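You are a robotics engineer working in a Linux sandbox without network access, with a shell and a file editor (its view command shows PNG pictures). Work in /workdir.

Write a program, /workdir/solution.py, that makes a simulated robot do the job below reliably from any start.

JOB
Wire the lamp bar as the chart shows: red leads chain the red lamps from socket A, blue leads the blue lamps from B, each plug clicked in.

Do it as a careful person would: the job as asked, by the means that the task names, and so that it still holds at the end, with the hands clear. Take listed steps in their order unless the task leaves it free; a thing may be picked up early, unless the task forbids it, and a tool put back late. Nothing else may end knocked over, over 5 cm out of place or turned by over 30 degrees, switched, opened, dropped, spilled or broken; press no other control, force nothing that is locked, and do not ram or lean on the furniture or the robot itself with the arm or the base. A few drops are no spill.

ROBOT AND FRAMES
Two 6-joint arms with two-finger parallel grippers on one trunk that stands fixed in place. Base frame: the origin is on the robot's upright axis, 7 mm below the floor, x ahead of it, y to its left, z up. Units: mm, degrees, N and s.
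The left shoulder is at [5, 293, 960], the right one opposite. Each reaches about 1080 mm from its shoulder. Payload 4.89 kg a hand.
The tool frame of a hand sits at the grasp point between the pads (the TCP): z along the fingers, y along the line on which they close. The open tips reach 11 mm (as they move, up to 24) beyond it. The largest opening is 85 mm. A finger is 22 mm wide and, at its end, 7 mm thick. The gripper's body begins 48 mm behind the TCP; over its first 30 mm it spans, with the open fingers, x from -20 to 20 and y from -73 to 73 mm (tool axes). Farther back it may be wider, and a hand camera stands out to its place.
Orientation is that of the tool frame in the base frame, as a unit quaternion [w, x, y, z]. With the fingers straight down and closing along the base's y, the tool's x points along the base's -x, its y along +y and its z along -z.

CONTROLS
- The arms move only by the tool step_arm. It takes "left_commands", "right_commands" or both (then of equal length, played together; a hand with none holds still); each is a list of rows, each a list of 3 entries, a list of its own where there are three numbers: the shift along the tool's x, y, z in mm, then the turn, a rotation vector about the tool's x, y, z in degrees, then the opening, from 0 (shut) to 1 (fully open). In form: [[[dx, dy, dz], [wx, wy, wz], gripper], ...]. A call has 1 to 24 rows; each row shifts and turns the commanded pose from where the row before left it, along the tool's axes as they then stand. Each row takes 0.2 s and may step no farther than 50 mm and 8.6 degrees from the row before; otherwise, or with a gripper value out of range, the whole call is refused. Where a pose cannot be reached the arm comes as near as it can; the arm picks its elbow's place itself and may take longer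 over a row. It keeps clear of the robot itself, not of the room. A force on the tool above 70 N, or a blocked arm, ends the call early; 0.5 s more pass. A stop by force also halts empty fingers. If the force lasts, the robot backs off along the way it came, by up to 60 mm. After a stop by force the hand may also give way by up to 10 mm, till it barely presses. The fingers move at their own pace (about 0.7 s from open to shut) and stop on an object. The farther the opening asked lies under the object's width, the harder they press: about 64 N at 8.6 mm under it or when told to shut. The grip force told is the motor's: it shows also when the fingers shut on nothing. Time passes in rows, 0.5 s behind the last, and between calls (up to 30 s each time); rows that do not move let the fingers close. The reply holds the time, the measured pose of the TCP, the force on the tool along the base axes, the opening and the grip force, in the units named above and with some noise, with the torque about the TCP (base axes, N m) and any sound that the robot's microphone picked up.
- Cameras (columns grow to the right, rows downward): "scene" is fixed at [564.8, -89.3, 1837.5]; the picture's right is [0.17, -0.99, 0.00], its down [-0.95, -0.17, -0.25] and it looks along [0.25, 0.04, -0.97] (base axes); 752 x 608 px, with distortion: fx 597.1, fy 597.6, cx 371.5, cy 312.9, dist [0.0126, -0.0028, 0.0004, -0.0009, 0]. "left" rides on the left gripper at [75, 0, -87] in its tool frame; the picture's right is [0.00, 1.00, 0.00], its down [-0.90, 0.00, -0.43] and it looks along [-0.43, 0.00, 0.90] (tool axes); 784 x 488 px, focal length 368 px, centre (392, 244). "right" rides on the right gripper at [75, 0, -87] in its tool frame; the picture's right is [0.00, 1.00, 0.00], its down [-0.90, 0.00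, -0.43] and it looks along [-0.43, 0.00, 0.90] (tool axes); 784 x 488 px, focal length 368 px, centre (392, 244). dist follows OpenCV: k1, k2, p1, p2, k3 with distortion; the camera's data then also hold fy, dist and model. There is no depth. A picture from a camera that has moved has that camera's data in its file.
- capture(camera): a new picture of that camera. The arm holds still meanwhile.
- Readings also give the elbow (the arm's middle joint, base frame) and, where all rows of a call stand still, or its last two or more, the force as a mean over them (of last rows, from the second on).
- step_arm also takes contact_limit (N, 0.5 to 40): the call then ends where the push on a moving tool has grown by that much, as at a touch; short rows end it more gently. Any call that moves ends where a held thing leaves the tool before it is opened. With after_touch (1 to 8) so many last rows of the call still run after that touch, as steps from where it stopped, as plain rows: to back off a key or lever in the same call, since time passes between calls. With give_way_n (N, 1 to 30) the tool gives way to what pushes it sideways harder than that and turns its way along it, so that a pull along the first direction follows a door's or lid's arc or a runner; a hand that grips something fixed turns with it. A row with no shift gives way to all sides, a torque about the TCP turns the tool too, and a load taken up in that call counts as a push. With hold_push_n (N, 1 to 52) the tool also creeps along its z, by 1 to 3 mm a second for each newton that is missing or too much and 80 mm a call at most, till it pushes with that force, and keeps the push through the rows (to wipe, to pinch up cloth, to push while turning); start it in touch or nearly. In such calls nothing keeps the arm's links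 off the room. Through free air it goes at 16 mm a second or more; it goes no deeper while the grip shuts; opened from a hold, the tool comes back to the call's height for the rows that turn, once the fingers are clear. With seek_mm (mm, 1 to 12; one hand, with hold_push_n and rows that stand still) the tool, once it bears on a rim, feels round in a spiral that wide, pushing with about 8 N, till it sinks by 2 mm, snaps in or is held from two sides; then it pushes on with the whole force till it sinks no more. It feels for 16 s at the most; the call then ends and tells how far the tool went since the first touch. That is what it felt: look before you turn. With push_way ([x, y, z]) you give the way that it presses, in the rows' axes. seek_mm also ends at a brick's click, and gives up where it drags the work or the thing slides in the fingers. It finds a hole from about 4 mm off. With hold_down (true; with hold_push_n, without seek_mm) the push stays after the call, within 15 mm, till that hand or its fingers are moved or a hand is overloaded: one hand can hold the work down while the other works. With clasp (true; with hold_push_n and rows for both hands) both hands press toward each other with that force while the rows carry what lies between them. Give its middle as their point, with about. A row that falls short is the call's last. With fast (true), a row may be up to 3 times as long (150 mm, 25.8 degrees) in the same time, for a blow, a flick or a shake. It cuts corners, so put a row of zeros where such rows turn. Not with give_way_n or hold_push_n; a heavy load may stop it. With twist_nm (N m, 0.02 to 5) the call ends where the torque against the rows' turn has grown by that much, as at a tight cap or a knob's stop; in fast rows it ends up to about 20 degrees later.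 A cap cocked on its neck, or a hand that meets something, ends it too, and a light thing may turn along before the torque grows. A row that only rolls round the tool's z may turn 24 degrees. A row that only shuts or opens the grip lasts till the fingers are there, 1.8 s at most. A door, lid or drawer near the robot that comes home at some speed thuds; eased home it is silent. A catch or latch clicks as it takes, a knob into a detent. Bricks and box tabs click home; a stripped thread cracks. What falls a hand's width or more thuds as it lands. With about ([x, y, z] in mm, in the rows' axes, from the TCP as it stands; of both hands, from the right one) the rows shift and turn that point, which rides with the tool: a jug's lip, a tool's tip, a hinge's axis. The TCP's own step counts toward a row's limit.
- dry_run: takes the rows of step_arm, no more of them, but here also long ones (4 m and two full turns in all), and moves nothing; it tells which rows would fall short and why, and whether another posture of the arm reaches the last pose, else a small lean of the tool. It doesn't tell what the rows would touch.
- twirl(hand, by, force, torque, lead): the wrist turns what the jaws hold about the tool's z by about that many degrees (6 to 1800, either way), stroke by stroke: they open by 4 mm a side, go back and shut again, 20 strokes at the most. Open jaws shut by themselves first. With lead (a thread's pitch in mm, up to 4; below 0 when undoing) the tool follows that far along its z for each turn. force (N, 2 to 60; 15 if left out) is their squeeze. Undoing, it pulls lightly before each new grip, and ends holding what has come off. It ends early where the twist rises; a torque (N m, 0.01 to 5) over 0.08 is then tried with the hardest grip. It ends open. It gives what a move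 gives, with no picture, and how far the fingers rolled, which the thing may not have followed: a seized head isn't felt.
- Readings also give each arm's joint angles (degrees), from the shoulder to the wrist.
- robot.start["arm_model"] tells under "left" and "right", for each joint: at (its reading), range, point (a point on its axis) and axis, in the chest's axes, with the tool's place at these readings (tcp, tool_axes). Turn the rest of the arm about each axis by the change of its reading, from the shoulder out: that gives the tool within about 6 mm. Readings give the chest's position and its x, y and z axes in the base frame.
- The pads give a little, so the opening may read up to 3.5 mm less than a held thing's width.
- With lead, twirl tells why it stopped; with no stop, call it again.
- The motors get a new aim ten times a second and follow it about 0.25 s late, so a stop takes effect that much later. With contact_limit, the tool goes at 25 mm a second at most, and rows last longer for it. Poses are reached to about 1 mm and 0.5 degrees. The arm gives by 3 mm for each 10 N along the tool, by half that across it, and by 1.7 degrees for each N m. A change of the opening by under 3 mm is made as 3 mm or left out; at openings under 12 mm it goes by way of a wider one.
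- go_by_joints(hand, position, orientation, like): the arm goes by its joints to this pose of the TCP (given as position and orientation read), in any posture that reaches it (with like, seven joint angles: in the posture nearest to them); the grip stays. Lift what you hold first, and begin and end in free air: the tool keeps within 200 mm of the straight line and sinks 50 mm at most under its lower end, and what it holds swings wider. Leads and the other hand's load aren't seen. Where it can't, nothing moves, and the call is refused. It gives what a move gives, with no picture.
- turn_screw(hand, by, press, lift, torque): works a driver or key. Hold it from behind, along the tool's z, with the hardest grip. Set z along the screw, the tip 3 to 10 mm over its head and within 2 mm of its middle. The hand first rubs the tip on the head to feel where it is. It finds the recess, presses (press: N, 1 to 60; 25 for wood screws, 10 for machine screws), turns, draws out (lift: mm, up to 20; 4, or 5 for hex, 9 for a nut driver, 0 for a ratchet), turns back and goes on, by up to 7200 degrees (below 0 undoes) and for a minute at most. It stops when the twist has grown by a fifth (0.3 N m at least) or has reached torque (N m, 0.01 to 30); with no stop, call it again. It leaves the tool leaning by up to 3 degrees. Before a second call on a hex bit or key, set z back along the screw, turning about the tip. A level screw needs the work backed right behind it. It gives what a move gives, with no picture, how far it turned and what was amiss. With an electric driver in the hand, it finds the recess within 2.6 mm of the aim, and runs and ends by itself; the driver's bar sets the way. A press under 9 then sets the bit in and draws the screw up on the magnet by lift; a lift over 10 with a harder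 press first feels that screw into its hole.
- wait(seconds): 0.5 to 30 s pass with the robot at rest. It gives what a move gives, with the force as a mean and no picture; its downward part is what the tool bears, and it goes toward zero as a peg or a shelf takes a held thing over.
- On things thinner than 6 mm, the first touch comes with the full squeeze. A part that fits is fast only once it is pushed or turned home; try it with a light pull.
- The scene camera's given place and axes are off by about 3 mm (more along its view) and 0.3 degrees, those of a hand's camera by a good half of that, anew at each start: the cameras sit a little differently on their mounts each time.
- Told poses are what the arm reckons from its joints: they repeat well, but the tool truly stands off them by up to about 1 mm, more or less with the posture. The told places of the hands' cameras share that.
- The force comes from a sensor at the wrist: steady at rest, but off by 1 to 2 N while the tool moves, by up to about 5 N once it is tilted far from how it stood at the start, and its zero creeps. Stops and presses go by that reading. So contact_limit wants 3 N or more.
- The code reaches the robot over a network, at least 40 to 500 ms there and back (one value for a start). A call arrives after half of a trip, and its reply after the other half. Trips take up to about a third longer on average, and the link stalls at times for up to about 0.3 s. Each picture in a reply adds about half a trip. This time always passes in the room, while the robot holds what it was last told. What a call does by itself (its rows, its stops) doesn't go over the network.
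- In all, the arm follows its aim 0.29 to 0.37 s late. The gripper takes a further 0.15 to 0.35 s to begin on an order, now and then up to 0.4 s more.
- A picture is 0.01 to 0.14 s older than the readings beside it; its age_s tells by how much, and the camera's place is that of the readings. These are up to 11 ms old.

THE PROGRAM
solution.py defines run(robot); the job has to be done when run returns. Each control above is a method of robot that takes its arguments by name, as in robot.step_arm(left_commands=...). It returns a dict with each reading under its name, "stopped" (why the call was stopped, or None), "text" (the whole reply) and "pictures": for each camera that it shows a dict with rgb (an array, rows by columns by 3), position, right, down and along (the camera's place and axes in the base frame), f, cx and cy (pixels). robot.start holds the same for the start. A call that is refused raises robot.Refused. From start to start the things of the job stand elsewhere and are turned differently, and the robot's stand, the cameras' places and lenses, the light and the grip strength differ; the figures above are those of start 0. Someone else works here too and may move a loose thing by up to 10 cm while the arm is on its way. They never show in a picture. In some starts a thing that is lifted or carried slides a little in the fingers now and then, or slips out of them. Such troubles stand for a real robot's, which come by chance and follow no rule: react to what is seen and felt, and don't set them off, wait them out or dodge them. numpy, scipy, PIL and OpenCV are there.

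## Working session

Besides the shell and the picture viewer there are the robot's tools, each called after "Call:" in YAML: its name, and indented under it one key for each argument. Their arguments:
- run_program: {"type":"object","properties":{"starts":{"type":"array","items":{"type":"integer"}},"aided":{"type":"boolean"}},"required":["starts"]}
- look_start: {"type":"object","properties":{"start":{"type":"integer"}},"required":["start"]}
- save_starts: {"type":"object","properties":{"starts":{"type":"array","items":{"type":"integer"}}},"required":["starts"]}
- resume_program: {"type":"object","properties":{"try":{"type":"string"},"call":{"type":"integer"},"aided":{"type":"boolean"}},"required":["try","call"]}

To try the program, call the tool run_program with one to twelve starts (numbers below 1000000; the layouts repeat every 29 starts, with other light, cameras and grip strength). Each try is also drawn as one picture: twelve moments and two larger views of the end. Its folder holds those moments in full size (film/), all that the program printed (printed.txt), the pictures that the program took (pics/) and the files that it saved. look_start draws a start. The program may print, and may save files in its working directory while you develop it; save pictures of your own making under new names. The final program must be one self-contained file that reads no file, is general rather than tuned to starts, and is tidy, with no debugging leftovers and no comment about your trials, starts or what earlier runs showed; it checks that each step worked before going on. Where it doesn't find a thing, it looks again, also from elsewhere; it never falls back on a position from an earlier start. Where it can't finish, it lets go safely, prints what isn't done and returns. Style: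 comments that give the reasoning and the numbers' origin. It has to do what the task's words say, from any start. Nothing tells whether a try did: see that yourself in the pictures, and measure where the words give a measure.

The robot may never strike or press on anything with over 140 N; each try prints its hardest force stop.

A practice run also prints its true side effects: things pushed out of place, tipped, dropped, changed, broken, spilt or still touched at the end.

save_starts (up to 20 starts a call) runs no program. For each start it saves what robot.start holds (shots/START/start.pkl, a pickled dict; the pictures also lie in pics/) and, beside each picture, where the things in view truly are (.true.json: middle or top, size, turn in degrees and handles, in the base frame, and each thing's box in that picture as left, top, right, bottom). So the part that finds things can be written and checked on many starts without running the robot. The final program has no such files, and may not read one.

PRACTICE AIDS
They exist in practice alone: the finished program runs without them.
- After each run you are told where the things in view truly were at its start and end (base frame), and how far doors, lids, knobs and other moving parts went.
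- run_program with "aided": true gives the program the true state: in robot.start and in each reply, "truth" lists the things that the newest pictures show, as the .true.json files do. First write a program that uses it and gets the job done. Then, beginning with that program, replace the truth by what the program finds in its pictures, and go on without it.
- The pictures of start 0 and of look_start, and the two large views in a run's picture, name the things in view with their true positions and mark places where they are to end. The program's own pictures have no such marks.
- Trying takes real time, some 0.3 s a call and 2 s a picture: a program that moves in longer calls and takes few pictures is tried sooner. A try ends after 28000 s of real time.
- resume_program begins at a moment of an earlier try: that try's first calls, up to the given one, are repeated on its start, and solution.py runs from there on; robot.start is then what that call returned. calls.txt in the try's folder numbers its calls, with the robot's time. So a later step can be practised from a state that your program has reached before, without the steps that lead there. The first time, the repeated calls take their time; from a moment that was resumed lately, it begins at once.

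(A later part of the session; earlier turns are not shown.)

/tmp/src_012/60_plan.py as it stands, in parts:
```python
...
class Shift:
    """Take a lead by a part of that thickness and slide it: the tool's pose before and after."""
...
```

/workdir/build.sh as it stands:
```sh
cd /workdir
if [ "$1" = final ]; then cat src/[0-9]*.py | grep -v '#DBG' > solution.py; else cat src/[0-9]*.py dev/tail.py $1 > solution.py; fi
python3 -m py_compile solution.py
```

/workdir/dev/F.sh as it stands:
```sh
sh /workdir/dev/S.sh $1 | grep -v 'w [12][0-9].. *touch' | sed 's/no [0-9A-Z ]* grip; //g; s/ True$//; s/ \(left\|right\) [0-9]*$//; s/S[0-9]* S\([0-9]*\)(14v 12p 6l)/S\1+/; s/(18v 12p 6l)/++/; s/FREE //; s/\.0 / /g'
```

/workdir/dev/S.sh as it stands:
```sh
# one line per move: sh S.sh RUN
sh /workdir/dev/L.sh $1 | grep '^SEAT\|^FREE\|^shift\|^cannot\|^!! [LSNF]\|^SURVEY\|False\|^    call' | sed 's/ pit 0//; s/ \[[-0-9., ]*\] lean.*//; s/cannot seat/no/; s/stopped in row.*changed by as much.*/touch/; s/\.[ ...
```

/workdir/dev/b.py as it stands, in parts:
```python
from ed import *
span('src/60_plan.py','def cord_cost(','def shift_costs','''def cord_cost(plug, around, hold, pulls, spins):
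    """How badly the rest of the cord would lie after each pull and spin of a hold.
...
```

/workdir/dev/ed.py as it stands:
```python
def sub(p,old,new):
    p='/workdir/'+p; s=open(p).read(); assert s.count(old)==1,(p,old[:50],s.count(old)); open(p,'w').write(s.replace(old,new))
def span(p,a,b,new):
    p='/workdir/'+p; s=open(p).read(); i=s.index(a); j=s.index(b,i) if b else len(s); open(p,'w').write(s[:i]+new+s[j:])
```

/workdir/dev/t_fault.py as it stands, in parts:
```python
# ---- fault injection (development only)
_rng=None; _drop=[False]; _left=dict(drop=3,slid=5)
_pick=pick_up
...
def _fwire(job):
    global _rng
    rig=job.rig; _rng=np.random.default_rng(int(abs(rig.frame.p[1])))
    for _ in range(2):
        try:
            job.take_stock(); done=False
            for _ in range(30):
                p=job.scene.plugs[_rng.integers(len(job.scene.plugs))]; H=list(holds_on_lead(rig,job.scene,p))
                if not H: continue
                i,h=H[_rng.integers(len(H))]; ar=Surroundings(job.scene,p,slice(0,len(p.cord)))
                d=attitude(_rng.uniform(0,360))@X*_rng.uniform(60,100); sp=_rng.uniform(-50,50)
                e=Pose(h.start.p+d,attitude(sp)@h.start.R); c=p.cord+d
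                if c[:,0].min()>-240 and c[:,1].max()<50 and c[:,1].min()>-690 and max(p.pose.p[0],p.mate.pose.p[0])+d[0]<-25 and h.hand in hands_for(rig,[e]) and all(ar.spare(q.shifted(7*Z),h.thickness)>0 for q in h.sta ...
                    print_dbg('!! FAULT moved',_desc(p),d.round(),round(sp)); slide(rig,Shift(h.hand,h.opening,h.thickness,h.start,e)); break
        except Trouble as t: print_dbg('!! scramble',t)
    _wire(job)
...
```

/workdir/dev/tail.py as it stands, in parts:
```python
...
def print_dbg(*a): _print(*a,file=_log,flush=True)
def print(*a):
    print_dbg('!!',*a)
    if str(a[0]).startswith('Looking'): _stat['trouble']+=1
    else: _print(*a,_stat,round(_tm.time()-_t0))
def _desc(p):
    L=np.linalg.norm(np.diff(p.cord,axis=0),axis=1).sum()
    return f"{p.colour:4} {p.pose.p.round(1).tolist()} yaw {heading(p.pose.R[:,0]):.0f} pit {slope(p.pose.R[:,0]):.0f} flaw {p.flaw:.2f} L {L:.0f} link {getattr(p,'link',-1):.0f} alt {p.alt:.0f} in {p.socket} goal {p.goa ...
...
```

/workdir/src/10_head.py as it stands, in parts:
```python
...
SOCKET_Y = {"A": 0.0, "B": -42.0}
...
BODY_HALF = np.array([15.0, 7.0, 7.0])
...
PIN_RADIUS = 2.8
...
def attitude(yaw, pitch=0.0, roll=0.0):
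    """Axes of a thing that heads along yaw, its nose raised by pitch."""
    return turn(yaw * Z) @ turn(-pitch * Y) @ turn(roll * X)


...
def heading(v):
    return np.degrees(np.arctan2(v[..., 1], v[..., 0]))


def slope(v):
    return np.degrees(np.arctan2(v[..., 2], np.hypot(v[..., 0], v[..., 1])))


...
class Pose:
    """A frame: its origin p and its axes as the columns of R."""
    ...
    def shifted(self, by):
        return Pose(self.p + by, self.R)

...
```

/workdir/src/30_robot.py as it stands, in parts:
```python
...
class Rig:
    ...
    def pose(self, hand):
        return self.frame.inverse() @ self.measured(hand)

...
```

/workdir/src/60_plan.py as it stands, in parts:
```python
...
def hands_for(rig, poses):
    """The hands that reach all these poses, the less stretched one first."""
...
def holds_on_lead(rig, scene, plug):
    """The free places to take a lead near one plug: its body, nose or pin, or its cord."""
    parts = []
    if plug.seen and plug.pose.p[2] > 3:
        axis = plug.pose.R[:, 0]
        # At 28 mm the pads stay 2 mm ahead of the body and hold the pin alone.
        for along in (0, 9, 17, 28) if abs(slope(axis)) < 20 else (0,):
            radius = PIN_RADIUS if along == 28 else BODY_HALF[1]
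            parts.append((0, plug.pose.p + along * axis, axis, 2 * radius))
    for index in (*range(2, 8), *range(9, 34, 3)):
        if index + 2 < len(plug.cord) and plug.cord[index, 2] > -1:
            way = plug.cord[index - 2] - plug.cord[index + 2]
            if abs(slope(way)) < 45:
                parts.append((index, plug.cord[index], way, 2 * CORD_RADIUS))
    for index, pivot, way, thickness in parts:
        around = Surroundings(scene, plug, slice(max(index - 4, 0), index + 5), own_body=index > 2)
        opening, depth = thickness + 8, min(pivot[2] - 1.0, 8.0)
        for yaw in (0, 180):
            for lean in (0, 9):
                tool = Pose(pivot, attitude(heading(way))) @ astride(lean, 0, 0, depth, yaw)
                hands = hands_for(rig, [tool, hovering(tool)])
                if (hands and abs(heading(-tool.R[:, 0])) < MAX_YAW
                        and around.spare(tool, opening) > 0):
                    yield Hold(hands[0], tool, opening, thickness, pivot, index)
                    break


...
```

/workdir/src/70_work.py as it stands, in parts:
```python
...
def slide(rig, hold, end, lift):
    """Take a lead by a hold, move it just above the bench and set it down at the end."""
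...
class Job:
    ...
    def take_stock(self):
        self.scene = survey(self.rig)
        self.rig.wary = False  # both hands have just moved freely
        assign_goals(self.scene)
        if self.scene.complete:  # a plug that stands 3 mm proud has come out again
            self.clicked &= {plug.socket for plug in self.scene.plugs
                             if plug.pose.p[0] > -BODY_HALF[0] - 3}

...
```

Call:
run_program:
  starts: [89,121,166,202,225,251,299,332,364,413,475,547]

```text
start 89: the program ran to its end; ended at 689 s after 392 calls; force stops 0; side effects: none; picture: runs/023_start89/film.png
truly, at the start (base frame, mm): red plug lead middle [646.0, 294.0, 750.0]; red barrel plug middle [739.0, 287.0, 754.0], turned -102.0 degrees; red barrel plug middle [719.0, 262.0, 754.0], turned -89.0 degrees; red plug lead middle [722.0, 115.0, 750.0]; red barrel plug middle [795.0, 178.0, 754.0], turned -95.0 degrees; red barrel plug middle [789.0, 112.0, 754.0], turned -95.0 degrees; red plug lead middle [710.0, -198.0, 751.0]; red barrel plug middle [776.0, -134.0, 754.0], turned -67.0 degrees; red barrel plug middle [802.0, -191.0, 754.0], turned -65.0 degrees; blue plug lead middle [640.0, 194.0, 750.0]; blue barrel plug middle [739.0, 211.0, 754.0], turned -84.0 degrees; blue barrel plug middle [709.0, 177.0, 754.0], turned -78.0 degrees; blue plug lead middle [697.0, 18.0, 750.0]; blue barrel plug middle [775.0, -32.0, 754.0], turned -145.0 degrees; blue barrel plug middle [722.0, -71.0, 754.0], turned -144.0 degrees; blue plug lead middle [675.0, -254.0, 750.0]
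truly, at the end (base frame, mm): red plug lead middle [759.0, 261.0, 770.0]; red barrel plug middle [843.0, 310.0, 783.0], turned -90.0 degrees; red barrel plug middle [842.0, 205.0, 783.0], turned -91.0 degrees; red plug lead middle [772.0, 74.0, 771.0]; red barrel plug middle [841.0, 163.0, 783.0], turned -91.0 degrees; red barrel plug middle [840.0, 15.0, 783.0], turned -91.0 degrees; red plug lead middle [759.0, -101.0, 773.0]; red barrel plug middle [839.0, -27.0, 783.0], turned -90.0 degrees; red barrel plug middle [838.0, -175.0, 783.0], turned -91.0 degrees; blue plug lead middle [764.0, 188.0, 770.0]; blue barrel plug middle [843.0, 268.0, 783.0], turned -90.0 degrees; blue barrel plug middle [841.0, 110.0, 783.0], turned -91.0 degrees; blue plug lead middle [760.0, -5.0, 771.0]; blue barrel plug middle [840.0, 68.0, 783.0], turned -90.0 degrees; blue barrel plug middle [839.0, -80.0, 783.0], turned -91.0 degrees; blue plug lead middle [760.0, -192.0, 767.0]
All six leads are wired and clicked in. {'seat': 12, 'slide': 2, 'trouble': 1, 'extra': 0} 729

start 121: the program ran to its end; ended at 726 s after 428 calls; force stops 0; side effects: none; picture: runs/023_start121/film.png
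truly, at the start (base frame, mm): red plug lead middle [616.0, 171.0, 737.0]; red barrel plug middle [658.0, 244.0, 740.0], turned -52.0 degrees; red barrel plug middle [698.0, 218.0, 740.0], turned -51.0 degrees; red plug lead middle [697.0, -3.0, 737.0]; red barrel plug middle [778.0, 29.0, 740.0], turned -79.0 degrees; red barrel plug middle [784.0, 5.0, 740.0], turned -68.0 degrees; red plug lead middle [677.0, -238.0, 737.0]; red barrel plug middle [746.0, -227.0, 740.0], turned -130.0 degrees; red barrel plug middle [768.0, -267.0, 740.0], turned -81.0 degrees; blue plug lead middle [683.0, 112.0, 737.0]; blue barrel plug middle [765.0, 155.0, 740.0], turned -83.0 degrees; blue barrel plug middle [773.0, 90.0, 740.0], turned -83.0 degrees; blue plug lead middle [636.0, -113.0, 737.0]; blue barrel plug middle [726.0, -75.0, 740.0], turned -86.0 degrees; blue barrel plug middle [720.0, -145.0, 740.0], turned -86.0 degrees; blue plug lead middle [629.0, -359.0, 737.0]
truly, at the end (base frame, mm): red plug lead middle [738.0, 189.0, 753.0]; red barrel plug middle [821.0, 239.0, 769.0], turned -91.0 degrees; red barrel plug middle [819.0, 134.0, 769.0], turned -91.0 degrees; red plug lead middle [738.0, 20.0, 756.0]; red barrel plug middle [818.0, 91.0, 769.0], turned -90.0 degrees; red barrel plug middle [815.0, -56.0, 769.0], turned -92.0 degrees; red plug lead middle [734.0, -172.0, 757.0]; red barrel plug middle [814.0, -98.0, 769.0], turned -91.0 degrees; red barrel plug middle [811.0, -246.0, 769.0], turned -91.0 degrees; blue plug lead middle [741.0, 118.0, 756.0]; blue barrel plug middle [820.0, 196.0, 769.0], turned -90.0 degrees; blue barrel plug middle [817.0, 39.0, 769.0], turned -91.0 degrees; blue plug lead middle [735.0, -75.0, 757.0]; blue barrel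 plug middle [816.0, -3.0, 769.0], turned -91.0 degrees; blue barrel plug middle [813.0, -151.0, 769.0], turned -91.0 degrees; blue plug lead middle [731.0, -266.0, 759.0]
All six leads are wired and clicked in. {'seat': 12, 'slide': 3, 'trouble': 0, 'extra': 0} 766

start 166: the program ran to its end; ended at 884 s after 473 calls; force stops 0; side effects: none; picture: runs/023_start166/film.png
truly, at the start (base frame, mm): red plug lead middle [669.0, 309.0, 750.0]; red barrel plug middle [770.0, 315.0, 754.0], turned -108.0 degrees; red barrel plug middle [728.0, 241.0, 754.0], turned -113.0 degrees; red plug lead middle [649.0, 14.0, 752.0]; red barrel plug middle [702.0, 86.0, 754.0], turned -60.0 degrees; red barrel plug middle [746.0, 30.0, 754.0], turned -64.0 degrees; red plug lead middle [636.0, -162.0, 753.0]; red barrel plug middle [696.0, -196.0, 754.0], turned -130.0 degrees; red barrel plug middle [729.0, -176.0, 755.0], turned -110.0 degrees; blue plug lead middle [692.0, 161.0, 751.0]; blue barrel plug middle [750.0, 192.0, 754.0], turned -106.0 degrees; blue barrel plug middle [786.0, 160.0, 754.0], turned -113.0 degrees; blue plug lead middle [681.0, -40.0, 751.0]; blue barrel plug middle [774.0, -8.0, 754.0], turned -75.0 degrees; blue barrel plug middle [732.0, -126.0, 754.0], turned -127.0 degrees; blue plug lead middle [805.0, -363.0, 750.0]
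truly, at the end (base frame, mm): red plug lead middle [751.0, 247.0, 767.0]; red barrel plug middle [833.0, 303.0, 783.0], turned -89.0 degrees; red barrel plug middle [834.0, 198.0, 783.0], turned -89.0 degrees; red plug lead middle [755.0, 82.0, 773.0]; red barrel plug middle [835.0, 156.0, 783.0], turned -89.0 degrees; red barrel plug middle [836.0, 9.0, 783.0], turned -90.0 degrees; red plug lead middle [760.0, -113.0, 771.0]; red barrel plug middle [836.0, -34.0, 783.0], turned -89.0 degrees; red barrel plug middle [837.0, -181.0, 783.0], turned -91.0 degrees; blue plug lead middle [758.0, 176.0, 772.0]; blue barrel plug middle [834.0, 261.0, 783.0], turned -89.0 degrees; blue barrel plug middle [835.0, 103.0, 783.0], turned -89.0 degrees; blue plug lead middle [759.0, -12.0, 768.0]; blue barrel plug middle [835.0, 61.0, 783.0], turned -89.0 degrees; blue barrel plug middle [837.0, -86.0, 783.0], turned -90.0 degrees; blue plug lead middle [758.0, -203.0, 772.0]
All six leads are wired and clicked in. {'seat': 12, 'slide': 5, 'trouble': 0, 'extra': 0} 920

start 202: the program ran to its end; ended at 695 s after 378 calls; force stops 0; side effects: none; picture: runs/023_start202/film.png
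truly, at the start (base frame, mm): red plug lead middle [561.0, 287.0, 734.0]; red barrel plug middle [656.0, 300.0, 746.0], turned -76.0 degrees; red barrel plug middle [627.0, 231.0, 746.0], turned -110.0 degrees; red plug lead middle [716.0, 37.0, 742.0]; red barrel plug middle [756.0, 117.0, 746.0], turned -56.0 degrees; red barrel plug middle [798.0, 78.0, 746.0], turned -31.0 degrees; red plug lead middle [562.0, -179.0, 742.0]; red barrel plug middle [656.0, -155.0, 746.0], turned -92.0 degrees; red barrel plug middle [640.0, -201.0, 746.0], turned -92.0 degrees; blue plug lead middle [688.0, 205.0, 748.0]; blue barrel plug middle [777.0, 182.0, 748.0], turned -104.0 degrees; blue barrel plug middle [759.0, 209.0, 746.0], turned -71.0 degrees; blue plug lead middle [697.0, -59.0, 743.0]; blue barrel plug middle [770.0, -107.0, 746.0], turned -144.0 degrees; blue barrel plug middle [742.0, -136.0, 746.0], turned -125.0 degrees; blue plug lead middle [629.0, -291.0, 742.0]
truly, at the end (base frame, mm): red plug lead middle [753.0, 251.0, 762.0]; red barrel plug middle [840.0, 288.0, 775.0], turned -96.0 degrees; red barrel plug middle [829.0, 184.0, 775.0], turned -96.0 degrees; red plug lead middle [740.0, 78.0, 758.0]; red barrel plug middle [824.0, 142.0, 775.0], turned -96.0 degrees; red barrel plug middle [808.0, -5.0, 775.0], turned -96.0 degrees; red plug lead middle [718.0, -113.0, 762.0]; red barrel plug middle [804.0, -47.0, 775.0], turned -96.0 degrees; red barrel plug middle [788.0, -194.0, 775.0], turned -97.0 degrees; blue plug lead middle [750.0, 177.0, 762.0]; blue barrel plug middle [835.0, 246.0, 775.0], turned -95.0 degrees; blue barrel plug middle [819.0, 90.0, 775.0], turned -96.0 degrees; blue plug lead middle [728.0, -20.0, 762.0]; blue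 barrel plug middle [814.0, 48.0, 775.0], turned -96.0 degrees; blue barrel plug middle [798.0, -100.0, 775.0], turned -96.0 degrees; blue plug lead middle [707.0, -206.0, 764.0]
All six leads are wired and clicked in. {'seat': 12, 'slide': 0, 'trouble': 0, 'extra': 2} 720

start 225: the program ran to its end; ended at 599 s after 348 calls; force stops 0; side effects: none; picture: runs/023_start225/film.png
truly, at the start (base frame, mm): red plug lead middle [742.0, 295.0, 736.0]; red barrel plug middle [847.0, 282.0, 740.0], turned -117.0 degrees; red barrel plug middle [786.0, 223.0, 740.0], turned -117.0 degrees; red plug lead middle [721.0, 58.0, 736.0]; red barrel plug middle [791.0, 28.0, 740.0], turned -106.0 degrees; red barrel plug middle [774.0, -4.0, 740.0], turned -87.0 degrees; red plug lead middle [725.0, -217.0, 736.0]; red barrel plug middle [818.0, -195.0, 740.0], turned -94.0 degrees; red barrel plug middle [795.0, -289.0, 740.0], turned -119.0 degrees; blue plug lead middle [679.0, 149.0, 736.0]; blue barrel plug middle [775.0, 138.0, 740.0], turned -113.0 degrees; blue barrel plug middle [746.0, 108.0, 740.0], turned -95.0 degrees; blue plug lead middle [690.0, -136.0, 736.0]; blue barrel plug middle [689.0, -50.0, 740.0], turned -30.0 degrees; blue barrel plug middle [769.0, -69.0, 740.0], turned -21.0 degrees; blue plug lead middle [632.0, -240.0, 735.0]
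truly, at the end (base frame, mm): red plug lead middle [797.0, 226.0, 755.0]; red barrel plug middle [883.0, 277.0, 769.0], turned -93.0 degrees; red barrel plug middle [877.0, 172.0, 769.0], turned -93.0 degrees; red plug lead middle [801.0, 79.0, 760.0]; red barrel plug middle [875.0, 130.0, 769.0], turned -93.0 degrees; red barrel plug middle [866.0, -18.0, 769.0], turned -94.0 degrees; red plug lead middle [780.0, -129.0, 758.0]; red barrel plug middle [864.0, -60.0, 769.0], turned -92.0 degrees; red barrel plug middle [856.0, -208.0, 769.0], turned -94.0 degrees; blue plug lead middle [798.0, 160.0, 758.0]; blue barrel plug middle [881.0, 234.0, 769.0], turned -93.0 degrees; blue barrel plug middle [872.0, 77.0, 769.0], turned -94.0 degrees; blue plug lead middle [786.0, -31.0, 758.0]; blue barrel plug middle [869.0, 35.0, 769.0], turned -93.0 degrees; blue barrel plug middle [861.0, -113.0, 769.0], turned -93.0 degrees; blue plug lead middle [775.0, -222.0, 759.0]
All six leads are wired and clicked in. {'seat': 12, 'slide': 0, 'trouble': 0, 'extra': 0} 652

start 251: the program ran to its end; ended at 677 s after 348 calls; force stops 0; side effects: none; picture: runs/023_start251/film.png
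truly, at the start (base frame, mm): red plug lead middle [654.0, 239.0, 753.0]; red barrel plug middle [749.0, 244.0, 757.0], turned -105.0 degrees; red barrel plug middle [728.0, 200.0, 757.0], turned -94.0 degrees; red plug lead middle [689.0, 8.0, 753.0]; red barrel plug middle [773.0, -26.0, 757.0], turned -132.0 degrees; red barrel plug middle [747.0, -54.0, 757.0], turned -107.0 degrees; red plug lead middle [654.0, -309.0, 753.0]; red barrel plug middle [720.0, -242.0, 757.0], turned -59.0 degrees; red barrel plug middle [753.0, -333.0, 757.0], turned -89.0 degrees; blue plug lead middle [723.0, 81.0, 753.0]; blue barrel plug middle [811.0, 87.0, 757.0], turned -110.0 degrees; blue barrel plug middle [799.0, 22.0, 757.0], turned -110.0 degrees; blue plug lead middle [704.0, -85.0, 753.0]; blue barrel plug middle [801.0, -88.0, 757.0], turned -107.0 degrees; blue barrel plug middle [760.0, -160.0, 757.0], turned -138.0 degrees; blue plug lead middle [646.0, -344.0, 756.0]
truly, at the end (base frame, mm): red plug lead middle [764.0, 174.0, 774.0]; red barrel plug middle [854.0, 217.0, 786.0], turned -97.0 degrees; red barrel plug middle [841.0, 113.0, 786.0], turned -97.0 degrees; red plug lead middle [749.0, 8.0, 773.0]; red barrel plug middle [836.0, 71.0, 786.0], turned -97.0 degrees; red barrel plug middle [818.0, -76.0, 785.0], turned -97.0 degrees; red plug lead middle [725.0, -181.0, 774.0]; red barrel plug middle [813.0, -118.0, 785.0], turned -96.0 degrees; red barrel plug middle [795.0, -264.0, 786.0], turned -97.0 degrees; blue plug lead middle [762.0, 106.0, 772.0]; blue barrel plug middle [849.0, 175.0, 786.0], turned -97.0 degrees; blue barrel plug middle [830.0, 18.0, 786.0], turned -97.0 degrees; blue plug lead middle [736.0, -89.0, 773.0]; blue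 barrel plug middle [824.0, -23.0, 786.0], turned -97.0 degrees; blue barrel plug middle [807.0, -170.0, 786.0], turned -97.0 degrees; blue plug lead middle [713.0, -276.0, 776.0]
All six leads are wired and clicked in. {'seat': 12, 'slide': 0, 'trouble': 0, 'extra': 0} 672

start 299: the program ran to its end; ended at 626 s after 348 calls; force stops 0; side effects: none; picture: runs/023_start299/film.png
truly, at the start (base frame, mm): red plug lead middle [721.0, 274.0, 737.0]; red barrel plug middle [776.0, 194.0, 745.0], turned -174.0 degrees; red barrel plug middle [694.0, 186.0, 745.0], turned -170.0 degrees; red plug lead middle [667.0, -70.0, 741.0]; red barrel plug middle [750.0, -38.0, 745.0], turned -92.0 degrees; red barrel plug middle [757.0, -105.0, 745.0], turned -93.0 degrees; red plug lead middle [680.0, -282.0, 741.0]; red barrel plug middle [765.0, -245.0, 745.0], turned -87.0 degrees; red barrel plug middle [768.0, -311.0, 745.0], turned -87.0 degrees; blue plug lead middle [743.0, 46.0, 741.0]; blue barrel plug middle [812.0, 95.0, 745.0], turned -67.0 degrees; blue barrel plug middle [838.0, 43.0, 745.0], turned -97.0 degrees; blue plug lead middle [681.0, -150.0, 741.0]; blue barrel plug middle [779.0, -156.0, 745.0], turned -105.0 degrees; blue barrel plug middle [740.0, -219.0, 745.0], turned -117.0 degrees; blue plug lead middle [626.0, -321.0, 743.0]
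truly, at the end (base frame, mm): red plug lead middle [787.0, 138.0, 762.0]; red barrel plug middle [875.0, 185.0, 774.0], turned -95.0 degrees; red barrel plug middle [867.0, 81.0, 774.0], turned -95.0 degrees; red plug lead middle [778.0, -28.0, 762.0]; red barrel plug middle [863.0, 39.0, 774.0], turned -95.0 degrees; red barrel plug middle [850.0, -109.0, 774.0], turned -95.0 degrees; red plug lead middle [762.0, -217.0, 764.0]; red barrel plug middle [847.0, -150.0, 774.0], turned -95.0 degrees; red barrel plug middle [834.0, -298.0, 774.0], turned -95.0 degrees; blue plug lead middle [788.0, 70.0, 760.0]; blue barrel plug middle [871.0, 143.0, 774.0], turned -94.0 degrees; blue barrel plug middle [858.0, -14.0, 774.0], turned -95.0 degrees; blue plug lead middle [769.0, -123.0, 763.0]; blue barrel plug middle [855.0, -56.0, 774.0], turned -94.0 degrees; blue barrel plug middle [842.0, -203.0, 774.0], turned -95.0 degrees; blue plug lead middle [752.0, -312.0, 765.0]
All six leads are wired and clicked in. {'seat': 12, 'slide': 0, 'trouble': 0, 'extra': 0} 650

start 332: the program ran to its end; ended at 709 s after 393 calls; force stops 0; side effects: none; picture: runs/023_start332/film.png
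truly, at the start (base frame, mm): red plug lead middle [720.0, 272.0, 739.0]; red barrel plug middle [786.0, 340.0, 742.0], turned -72.0 degrees; red barrel plug middle [808.0, 281.0, 742.0], turned -57.0 degrees; red plug lead middle [648.0, 96.0, 739.0]; red barrel plug middle [757.0, 97.0, 742.0], turned -113.0 degrees; red barrel plug middle [674.0, -4.0, 743.0], turned -137.0 degrees; red plug lead middle [649.0, -186.0, 739.0]; red barrel plug middle [723.0, -130.0, 742.0], turned -74.0 degrees; red barrel plug middle [742.0, -194.0, 742.0], turned -74.0 degrees; blue plug lead middle [654.0, 209.0, 739.0]; blue barrel plug middle [744.0, 168.0, 742.0], turned -130.0 degrees; blue barrel plug middle [707.0, 166.0, 742.0], turned -93.0 degrees; blue plug lead middle [659.0, 5.0, 740.0]; blue barrel plug middle [764.0, 5.0, 742.0], turned -113.0 degrees; blue barrel plug middle [716.0, -43.0, 742.0], turned -89.0 degrees; blue plug lead middle [569.0, -176.0, 736.0]
truly, at the end (base frame, mm): red plug lead middle [742.0, 248.0, 758.0]; red barrel plug middle [828.0, 299.0, 771.0], turned -92.0 degrees; red barrel plug middle [824.0, 194.0, 771.0], turned -92.0 degrees; red plug lead middle [740.0, 80.0, 762.0]; red barrel plug middle [822.0, 152.0, 771.0], turned -92.0 degrees; red barrel plug middle [816.0, 4.0, 772.0], turned -92.0 degrees; red plug lead middle [732.0, -108.0, 760.0]; red barrel plug middle [815.0, -38.0, 771.0], turned -92.0 degrees; red barrel plug middle [809.0, -186.0, 771.0], turned -93.0 degrees; blue plug lead middle [745.0, 181.0, 760.0]; blue barrel plug middle [826.0, 257.0, 771.0], turned -92.0 degrees; blue barrel plug middle [820.0, 99.0, 771.0], turned -92.0 degrees; blue plug lead middle [736.0, -15.0, 758.0]; blue barrel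 plug middle [818.0, 57.0, 771.0], turned -92.0 degrees; blue barrel plug middle [812.0, -91.0, 771.0], turned -92.0 degrees; blue plug lead middle [728.0, -204.0, 762.0]
All six leads are wired and clicked in. {'seat': 12, 'slide': 2, 'trouble': 0, 'extra': 0} 749

start 364: the program ran to its end; ended at 718 s after 348 calls; force stops 0; side effects: none; picture: runs/023_start364/film.png
truly, at the start (base frame, mm): red plug lead middle [709.0, 235.0, 752.0]; red barrel plug middle [774.0, 286.0, 756.0], turned -74.0 degrees; red barrel plug middle [805.0, 233.0, 756.0], turned -97.0 degrees; red plug lead middle [699.0, 72.0, 752.0]; red barrel plug middle [787.0, 106.0, 756.0], turned -93.0 degrees; red barrel plug middle [783.0, 36.0, 756.0], turned -88.0 degrees; red plug lead middle [658.0, -97.0, 752.0]; red barrel plug middle [756.0, -108.0, 756.0], turned -119.0 degrees; red barrel plug middle [710.0, -171.0, 756.0], turned -115.0 degrees; blue plug lead middle [703.0, 156.0, 752.0]; blue barrel plug middle [761.0, 220.0, 756.0], turned -70.0 degrees; blue barrel plug middle [793.0, 181.0, 756.0], turned -52.0 degrees; blue plug lead middle [705.0, -39.0, 752.0]; blue barrel plug middle [797.0, -40.0, 756.0], turned -89.0 degrees; blue barrel plug middle [776.0, -91.0, 756.0], turned -108.0 degrees; blue plug lead middle [671.0, -283.0, 752.0]
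truly, at the end (base frame, mm): red plug lead middle [786.0, 249.0, 771.0]; red barrel plug middle [874.0, 295.0, 785.0], turned -96.0 degrees; red barrel plug middle [863.0, 191.0, 785.0], turned -96.0 degrees; red plug lead middle [771.0, 84.0, 771.0]; red barrel plug middle [858.0, 149.0, 785.0], turned -96.0 degrees; red barrel plug middle [842.0, 2.0, 785.0], turned -97.0 degrees; red plug lead middle [750.0, -105.0, 774.0]; red barrel plug middle [837.0, -40.0, 785.0], turned -96.0 degrees; red barrel plug middle [821.0, -187.0, 785.0], turned -96.0 degrees; blue plug lead middle [783.0, 183.0, 775.0]; blue barrel plug middle [870.0, 253.0, 785.0], turned -95.0 degrees; blue barrel plug middle [852.0, 97.0, 785.0], turned -97.0 degrees; blue plug lead middle [760.0, -9.0, 773.0]; blue barrel plug middle [847.0, 55.0, 785.0], turned -96.0 degrees; blue barrel plug middle [831.0, -92.0, 785.0], turned -97.0 degrees; blue plug lead middle [738.0, -199.0, 776.0]
All six leads are wired and clicked in. {'seat': 12, 'slide': 0, 'trouble': 0, 'extra': 0} 692

start 413: the program ran to its end; ended at 655 s after 375 calls; force stops 0; side effects: none; picture: runs/023_start413/film.png
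truly, at the start (base frame, mm): red plug lead middle [681.0, 375.0, 737.0]; red barrel plug middle [763.0, 376.0, 741.0], turned -111.0 degrees; red barrel plug middle [764.0, 331.0, 741.0], turned -117.0 degrees; red plug lead middle [739.0, 62.0, 738.0]; red barrel plug middle [823.0, 113.0, 741.0], turned -73.0 degrees; red barrel plug middle [824.0, 43.0, 741.0], turned -75.0 degrees; red plug lead middle [687.0, -164.0, 738.0]; red barrel plug middle [759.0, -95.0, 741.0], turned -79.0 degrees; red barrel plug middle [781.0, -218.0, 741.0], turned -101.0 degrees; blue plug lead middle [639.0, 279.0, 738.0]; blue barrel plug middle [736.0, 277.0, 741.0], turned -119.0 degrees; blue barrel plug middle [683.0, 185.0, 741.0], turned -137.0 degrees; blue plug lead middle [736.0, -55.0, 738.0]; blue barrel plug middle [817.0, -22.0, 741.0], turned -82.0 degrees; blue barrel plug middle [827.0, -87.0, 741.0], turned -82.0 degrees; blue plug lead middle [718.0, -159.0, 738.0]
truly, at the end (base frame, mm): red plug lead middle [748.0, 289.0, 759.0]; red barrel plug middle [828.0, 350.0, 770.0], turned -86.0 degrees; red barrel plug middle [835.0, 245.0, 770.0], turned -86.0 degrees; red plug lead middle [766.0, 124.0, 756.0]; red barrel plug middle [839.0, 203.0, 770.0], turned -85.0 degrees; red barrel plug middle [850.0, 56.0, 770.0], turned -86.0 degrees; red plug lead middle [779.0, -67.0, 760.0]; red barrel plug middle [853.0, 14.0, 770.0], turned -85.0 degrees; red barrel plug middle [864.0, -134.0, 770.0], turned -86.0 degrees; blue plug lead middle [759.0, 223.0, 759.0]; blue barrel plug middle [831.0, 308.0, 770.0], turned -86.0 degrees; blue barrel plug middle [843.0, 151.0, 770.0], turned -86.0 degrees; blue plug lead middle [772.0, 36.0, 759.0]; blue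 barrel plug middle [846.0, 108.0, 770.0], turned -85.0 degrees; blue barrel plug middle [857.0, -39.0, 770.0], turned -86.0 degrees; blue plug lead middle [787.0, -165.0, 763.0]
All six leads are wired and clicked in. {'seat': 12, 'slide': 0, 'trouble': 0, 'extra': 2} 705

start 475: the program ran to its end; ended at 617 s after 360 calls; force stops 0; side effects: none; picture: runs/023_start475/film.png
truly, at the start (base frame, mm): red plug lead middle [672.0, 97.0, 742.0]; red barrel plug middle [730.0, 178.0, 746.0], turned -63.0 degrees; red barrel plug middle [772.0, 79.0, 746.0], turned -79.0 degrees; red plug lead middle [654.0, -100.0, 742.0]; red barrel plug middle [745.0, -42.0, 746.0], turned -75.0 degrees; red barrel plug middle [732.0, -163.0, 746.0], turned -104.0 degrees; red plug lead middle [629.0, -307.0, 742.0]; red barrel plug middle [727.0, -298.0, 746.0], turned -104.0 degrees; red barrel plug middle [698.0, -354.0, 746.0], turned -83.0 degrees; blue plug lead middle [603.0, 31.0, 741.0]; blue barrel plug middle [703.0, 21.0, 746.0], turned -114.0 degrees; blue barrel plug middle [657.0, -27.0, 746.0], turned -92.0 degrees; blue plug lead middle [693.0, -217.0, 742.0]; blue barrel plug middle [791.0, -218.0, 746.0], turned -97.0 degrees; blue barrel plug middle [757.0, -270.0, 746.0], turned -102.0 degrees; blue plug lead middle [607.0, -429.0, 742.0]
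truly, at the end (base frame, mm): red plug lead middle [745.0, 93.0, 761.0]; red barrel plug middle [832.0, 142.0, 775.0], turned -93.0 degrees; red barrel plug middle [826.0, 37.0, 775.0], turned -93.0 degrees; red plug lead middle [741.0, -75.0, 761.0]; red barrel plug middle [824.0, -5.0, 775.0], turned -93.0 degrees; red barrel plug middle [816.0, -152.0, 775.0], turned -93.0 degrees; red plug lead middle [731.0, -261.0, 763.0]; red barrel plug middle [813.0, -195.0, 775.0], turned -93.0 degrees; red barrel plug middle [805.0, -342.0, 775.0], turned -93.0 degrees; blue plug lead middle [747.0, 27.0, 764.0]; blue barrel plug middle [829.0, 100.0, 775.0], turned -93.0 degrees; blue barrel plug middle [821.0, -58.0, 775.0], turned -94.0 degrees; blue plug lead middle [735.0, -169.0, 763.0]; blue barrel plug middle [819.0, -100.0, 775.0], turned -92.0 degrees; blue barrel plug middle [811.0, -247.0, 775.0], turned -93.0 degrees; blue plug lead middle [725.0, -357.0, 764.0]
All six leads are wired and clicked in. {'seat': 12, 'slide': 0, 'trouble': 0, 'extra': 0} 651

start 547: the program ran to its end; ended at 686 s after 414 calls; force stops 0; side effects: none; picture: runs/023_start547/film.png
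truly, at the start (base frame, mm): red plug lead middle [708.0, 302.0, 740.0]; red barrel plug middle [812.0, 333.0, 744.0], turned -79.0 degrees; red barrel plug middle [765.0, 227.0, 744.0], turned -113.0 degrees; red plug lead middle [670.0, 88.0, 740.0]; red barrel plug middle [745.0, 109.0, 744.0], turned -99.0 degrees; red barrel plug middle [766.0, 67.0, 744.0], turned -87.0 degrees; red plug lead middle [720.0, -203.0, 740.0]; red barrel plug middle [747.0, -113.0, 744.0], turned -42.0 degrees; red barrel plug middle [809.0, -165.0, 744.0], turned -42.0 degrees; blue plug lead middle [658.0, 200.0, 740.0]; blue barrel plug middle [749.0, 216.0, 744.0], turned -105.0 degrees; blue barrel plug middle [731.0, 130.0, 744.0], turned -116.0 degrees; blue plug lead middle [683.0, -63.0, 740.0]; blue barrel plug middle [768.0, -36.0, 744.0], turned -88.0 degrees; blue barrel plug middle [772.0, -85.0, 744.0], turned -89.0 degrees; blue plug lead middle [696.0, -377.0, 740.0]
truly, at the end (base frame, mm): red plug lead middle [742.0, 260.0, 758.0]; red barrel plug middle [824.0, 314.0, 773.0], turned -88.0 degrees; red barrel plug middle [828.0, 209.0, 773.0], turned -88.0 degrees; red plug lead middle [753.0, 91.0, 761.0]; red barrel plug middle [829.0, 167.0, 773.0], turned -88.0 degrees; red barrel plug middle [835.0, 19.0, 773.0], turned -88.0 degrees; red plug lead middle [760.0, -100.0, 762.0]; red barrel plug middle [836.0, -23.0, 773.0], turned -88.0 degrees; red barrel plug middle [842.0, -171.0, 773.0], turned -88.0 degrees; blue plug lead middle [750.0, 190.0, 761.0]; blue barrel plug middle [825.0, 272.0, 773.0], turned -87.0 degrees; blue barrel plug middle [831.0, 114.0, 773.0], turned -88.0 degrees; blue plug lead middle [756.0, -5.0, 761.0]; blue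 barrel plug middle [833.0, 72.0, 773.0], turned -87.0 degrees; blue barrel plug middle [838.0, -76.0, 773.0], turned -88.0 degrees; blue plug lead middle [763.0, -195.0, 763.0]
All six leads are wired and clicked in. {'seat': 12, 'slide': 2, 'trouble': 0, 'extra': 1} 759
```

```bash
cd /workdir; for s in 89 121 166 332 547; do echo "== $s"; sh dev/F.sh 023_start$s | grep -v '^S[0-9+]* SEAT' ; done; cat runs/023_*/log.txt | grep '^pressed' | awk '{print $(NF>0?0:0)}' | sed 's/pressed [0-9AB]* \?\(IN\|OUT\)\? //; s/ sunk.*//' | sort | uniq -c; cat runs/023_*/log.txt | grep '^    call' | grep -o 'thud\|pop\|crack\|leaves\|left the' | sort | uniq -c; python3 - <<'E'
import glob,re,numpy as np
A=[]
for f in glob.glob('/workdir/runs/023_*/log.txt'):
    for l in open(f):
        if l.startswith('inhand'):
            v=list(map(float,re.findall(r'-?\d+\.?\d*',l))); A.append(v)
            if abs(v[0])>3 or abs(v[2])>3 or abs(v[4])>3: print(f[18:27],l.strip())
E
```

```text
== 89
S11 shift 9.8 idx 0 at 28 [200, 35, 0] lift 7 blue [-60, -498, 29] yaw -41 goal 4 OUT
S12 shift 11.6 idx 0 at 28 [180, 55, 0] lift 22 blue [-74, -494, 12] yaw -45 pit -15 goal 4 OUT
!! Looking again: the jaws closed to 13.9 mm instead of 5.6
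S14 
== 121
S9 shift 7 idx 7 at -70 [260, 55, 0] lift 7 blue [-56, -145, 7] yaw -23 goal 2 IN
S11 shift 7.2 idx 9 at -72 [260, 35, 0] lift 7 red  [-65, -60, 7] yaw 18 pit -5 goal 1 IN
S13 shift 0.9 idx 0 at 9 [320, 20, 0] lift 7 blue [-101, -384, 7] yaw -47 goal 4 IN
S15 
== 166
S7 shift 9.5 idx 2 at -36 [140, 140, 0] lift 7 red  [-36, -483, 7] yaw -12 goal 3 OUT
S9 shift 9 idx 0 at 28 [340, 20, 35] lift 7 red  [-120, -61, 7] yaw -23 pit -5 goal 1 IN
S10 shift 11.6 idx 3 at -47 [160, 80, -35] lift 7 blue [-50, -575, 7] yaw 79 goal 4 OUT
S13 shift 13.8 idx 3 at -38 [180, 110, 35] lift 34 blue [-21, -154, 6] yaw -64 pit -5 goal 2 IN
S15 shift 8 idx 0 at 28 [0, 55, 35] lift 7 blue [-107, -188, 7] yaw -71 goal 2 IN
S17 
== 332
S3 shift 8.1 idx 0 at 9 [340, 20, 0] lift 7 blue [-94, -133, 7] yaw -38 goal B
S12 shift 6.2 idx 2 at -36 [180, 55, 0] lift 7 red  [-67, -205, 7] yaw 21 goal 1 OUT
S14 
== 547
S12 shift 6.6 idx 9 at -73 [220, 20, 0] lift 7 red  [-44, -461, 7] yaw -26 goal 5 IN
S13 shift 8.8 idx 6 at -61 [220, 55, 0] lift 7 red  [-54, -458, 7] yaw -29 goal 5 IN
S15 
     72 True 20.0
     72 True 35.0
start166/ inhand [ 1.9 -0.  -1.8] [-0.3  4.4 -0.5] 0.18
```

```bash
cd /workdir/dev; python3 - <<'E'
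from ed import *
sub('src/60_plan.py','''        # At 28 mm the pads stay 2 mm ahead of the body and hold the pin alone.
        for along in (0, 9, 17, 28) if abs(slope(axis)) < 20 else (0,):
            radius = PIN_RADIUS if along == 28 else BODY_HALF[1]
''','''        tilt = abs(slope(axis))
        # The pads hold the pin alone if they stay 2 mm ahead of the body's foremost corner.
        at_pin = 28 + 0.15 * tilt
        for along in (0, 9, 17, at_pin) if tilt < 20 else (0,):
            radius = PIN_RADIUS if along == at_pin else BODY_HALF[1]
''')
sub('dev/t_fault.py',"i,h=H[rng","i,h=H[rng") if 0 else None
s=open('t_fault.py').read()
s=s.replace("i,h=H[_rng","h=H[_rng").replace('h.start','h.tool').replace("slide(rig,Shift(h.hand,h.opening,h.thickness,h.tool,e))","slide(rig,h,e,7.0)").replace('drop=3,slid=5','drop=3,slid=3')
s+='''
_tts=Job.try_to_seat; _hung=[0]
def _htts(job,plug):
    r=_tts(job,plug); rig=job.rig
    if r and not _hung[0] and not plug.mate.socket and (SOCKET_Y[plug.goal]>-110 or len(job.clicked)>=7):
        job.take_stock(); m=[p for p in job.scene.plugs if p.goal==plug.mate.goal]
        H=[h for p in m for h in holds_on_lead(rig,job.scene,p) if h.index==0]
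        if H:
            h=H[0]; p=m[0]; y=SOCKET_Y[plug.goal]; yaw=heading(-h.tool.R[:,0])
            if y>-110: tgt=np.array([-110,y+(170 if y>-50 else 215),7.]); sp=100-yaw
            else: sg=np.sign(p.pose.p[1]-y); tgt=np.array([-285,y+sg*55,7.]); sp=sg*135-yaw
            e=Pose(tgt,attitude(sp))@h.tool.shifted(-p.pose.p)
            if h.hand in hands_for(rig,[e]):
                _hung[0]=1; print_dbg('!! FAULT hang',_desc(p),tgt); slide(rig,h,e,50.0)
    return r
Job.try_to_seat=_htts
'''
open('t_fault.py','w').write(s)
E
cd ..; sh build.sh dev/t_fault.py
```

```text
(no output)
```

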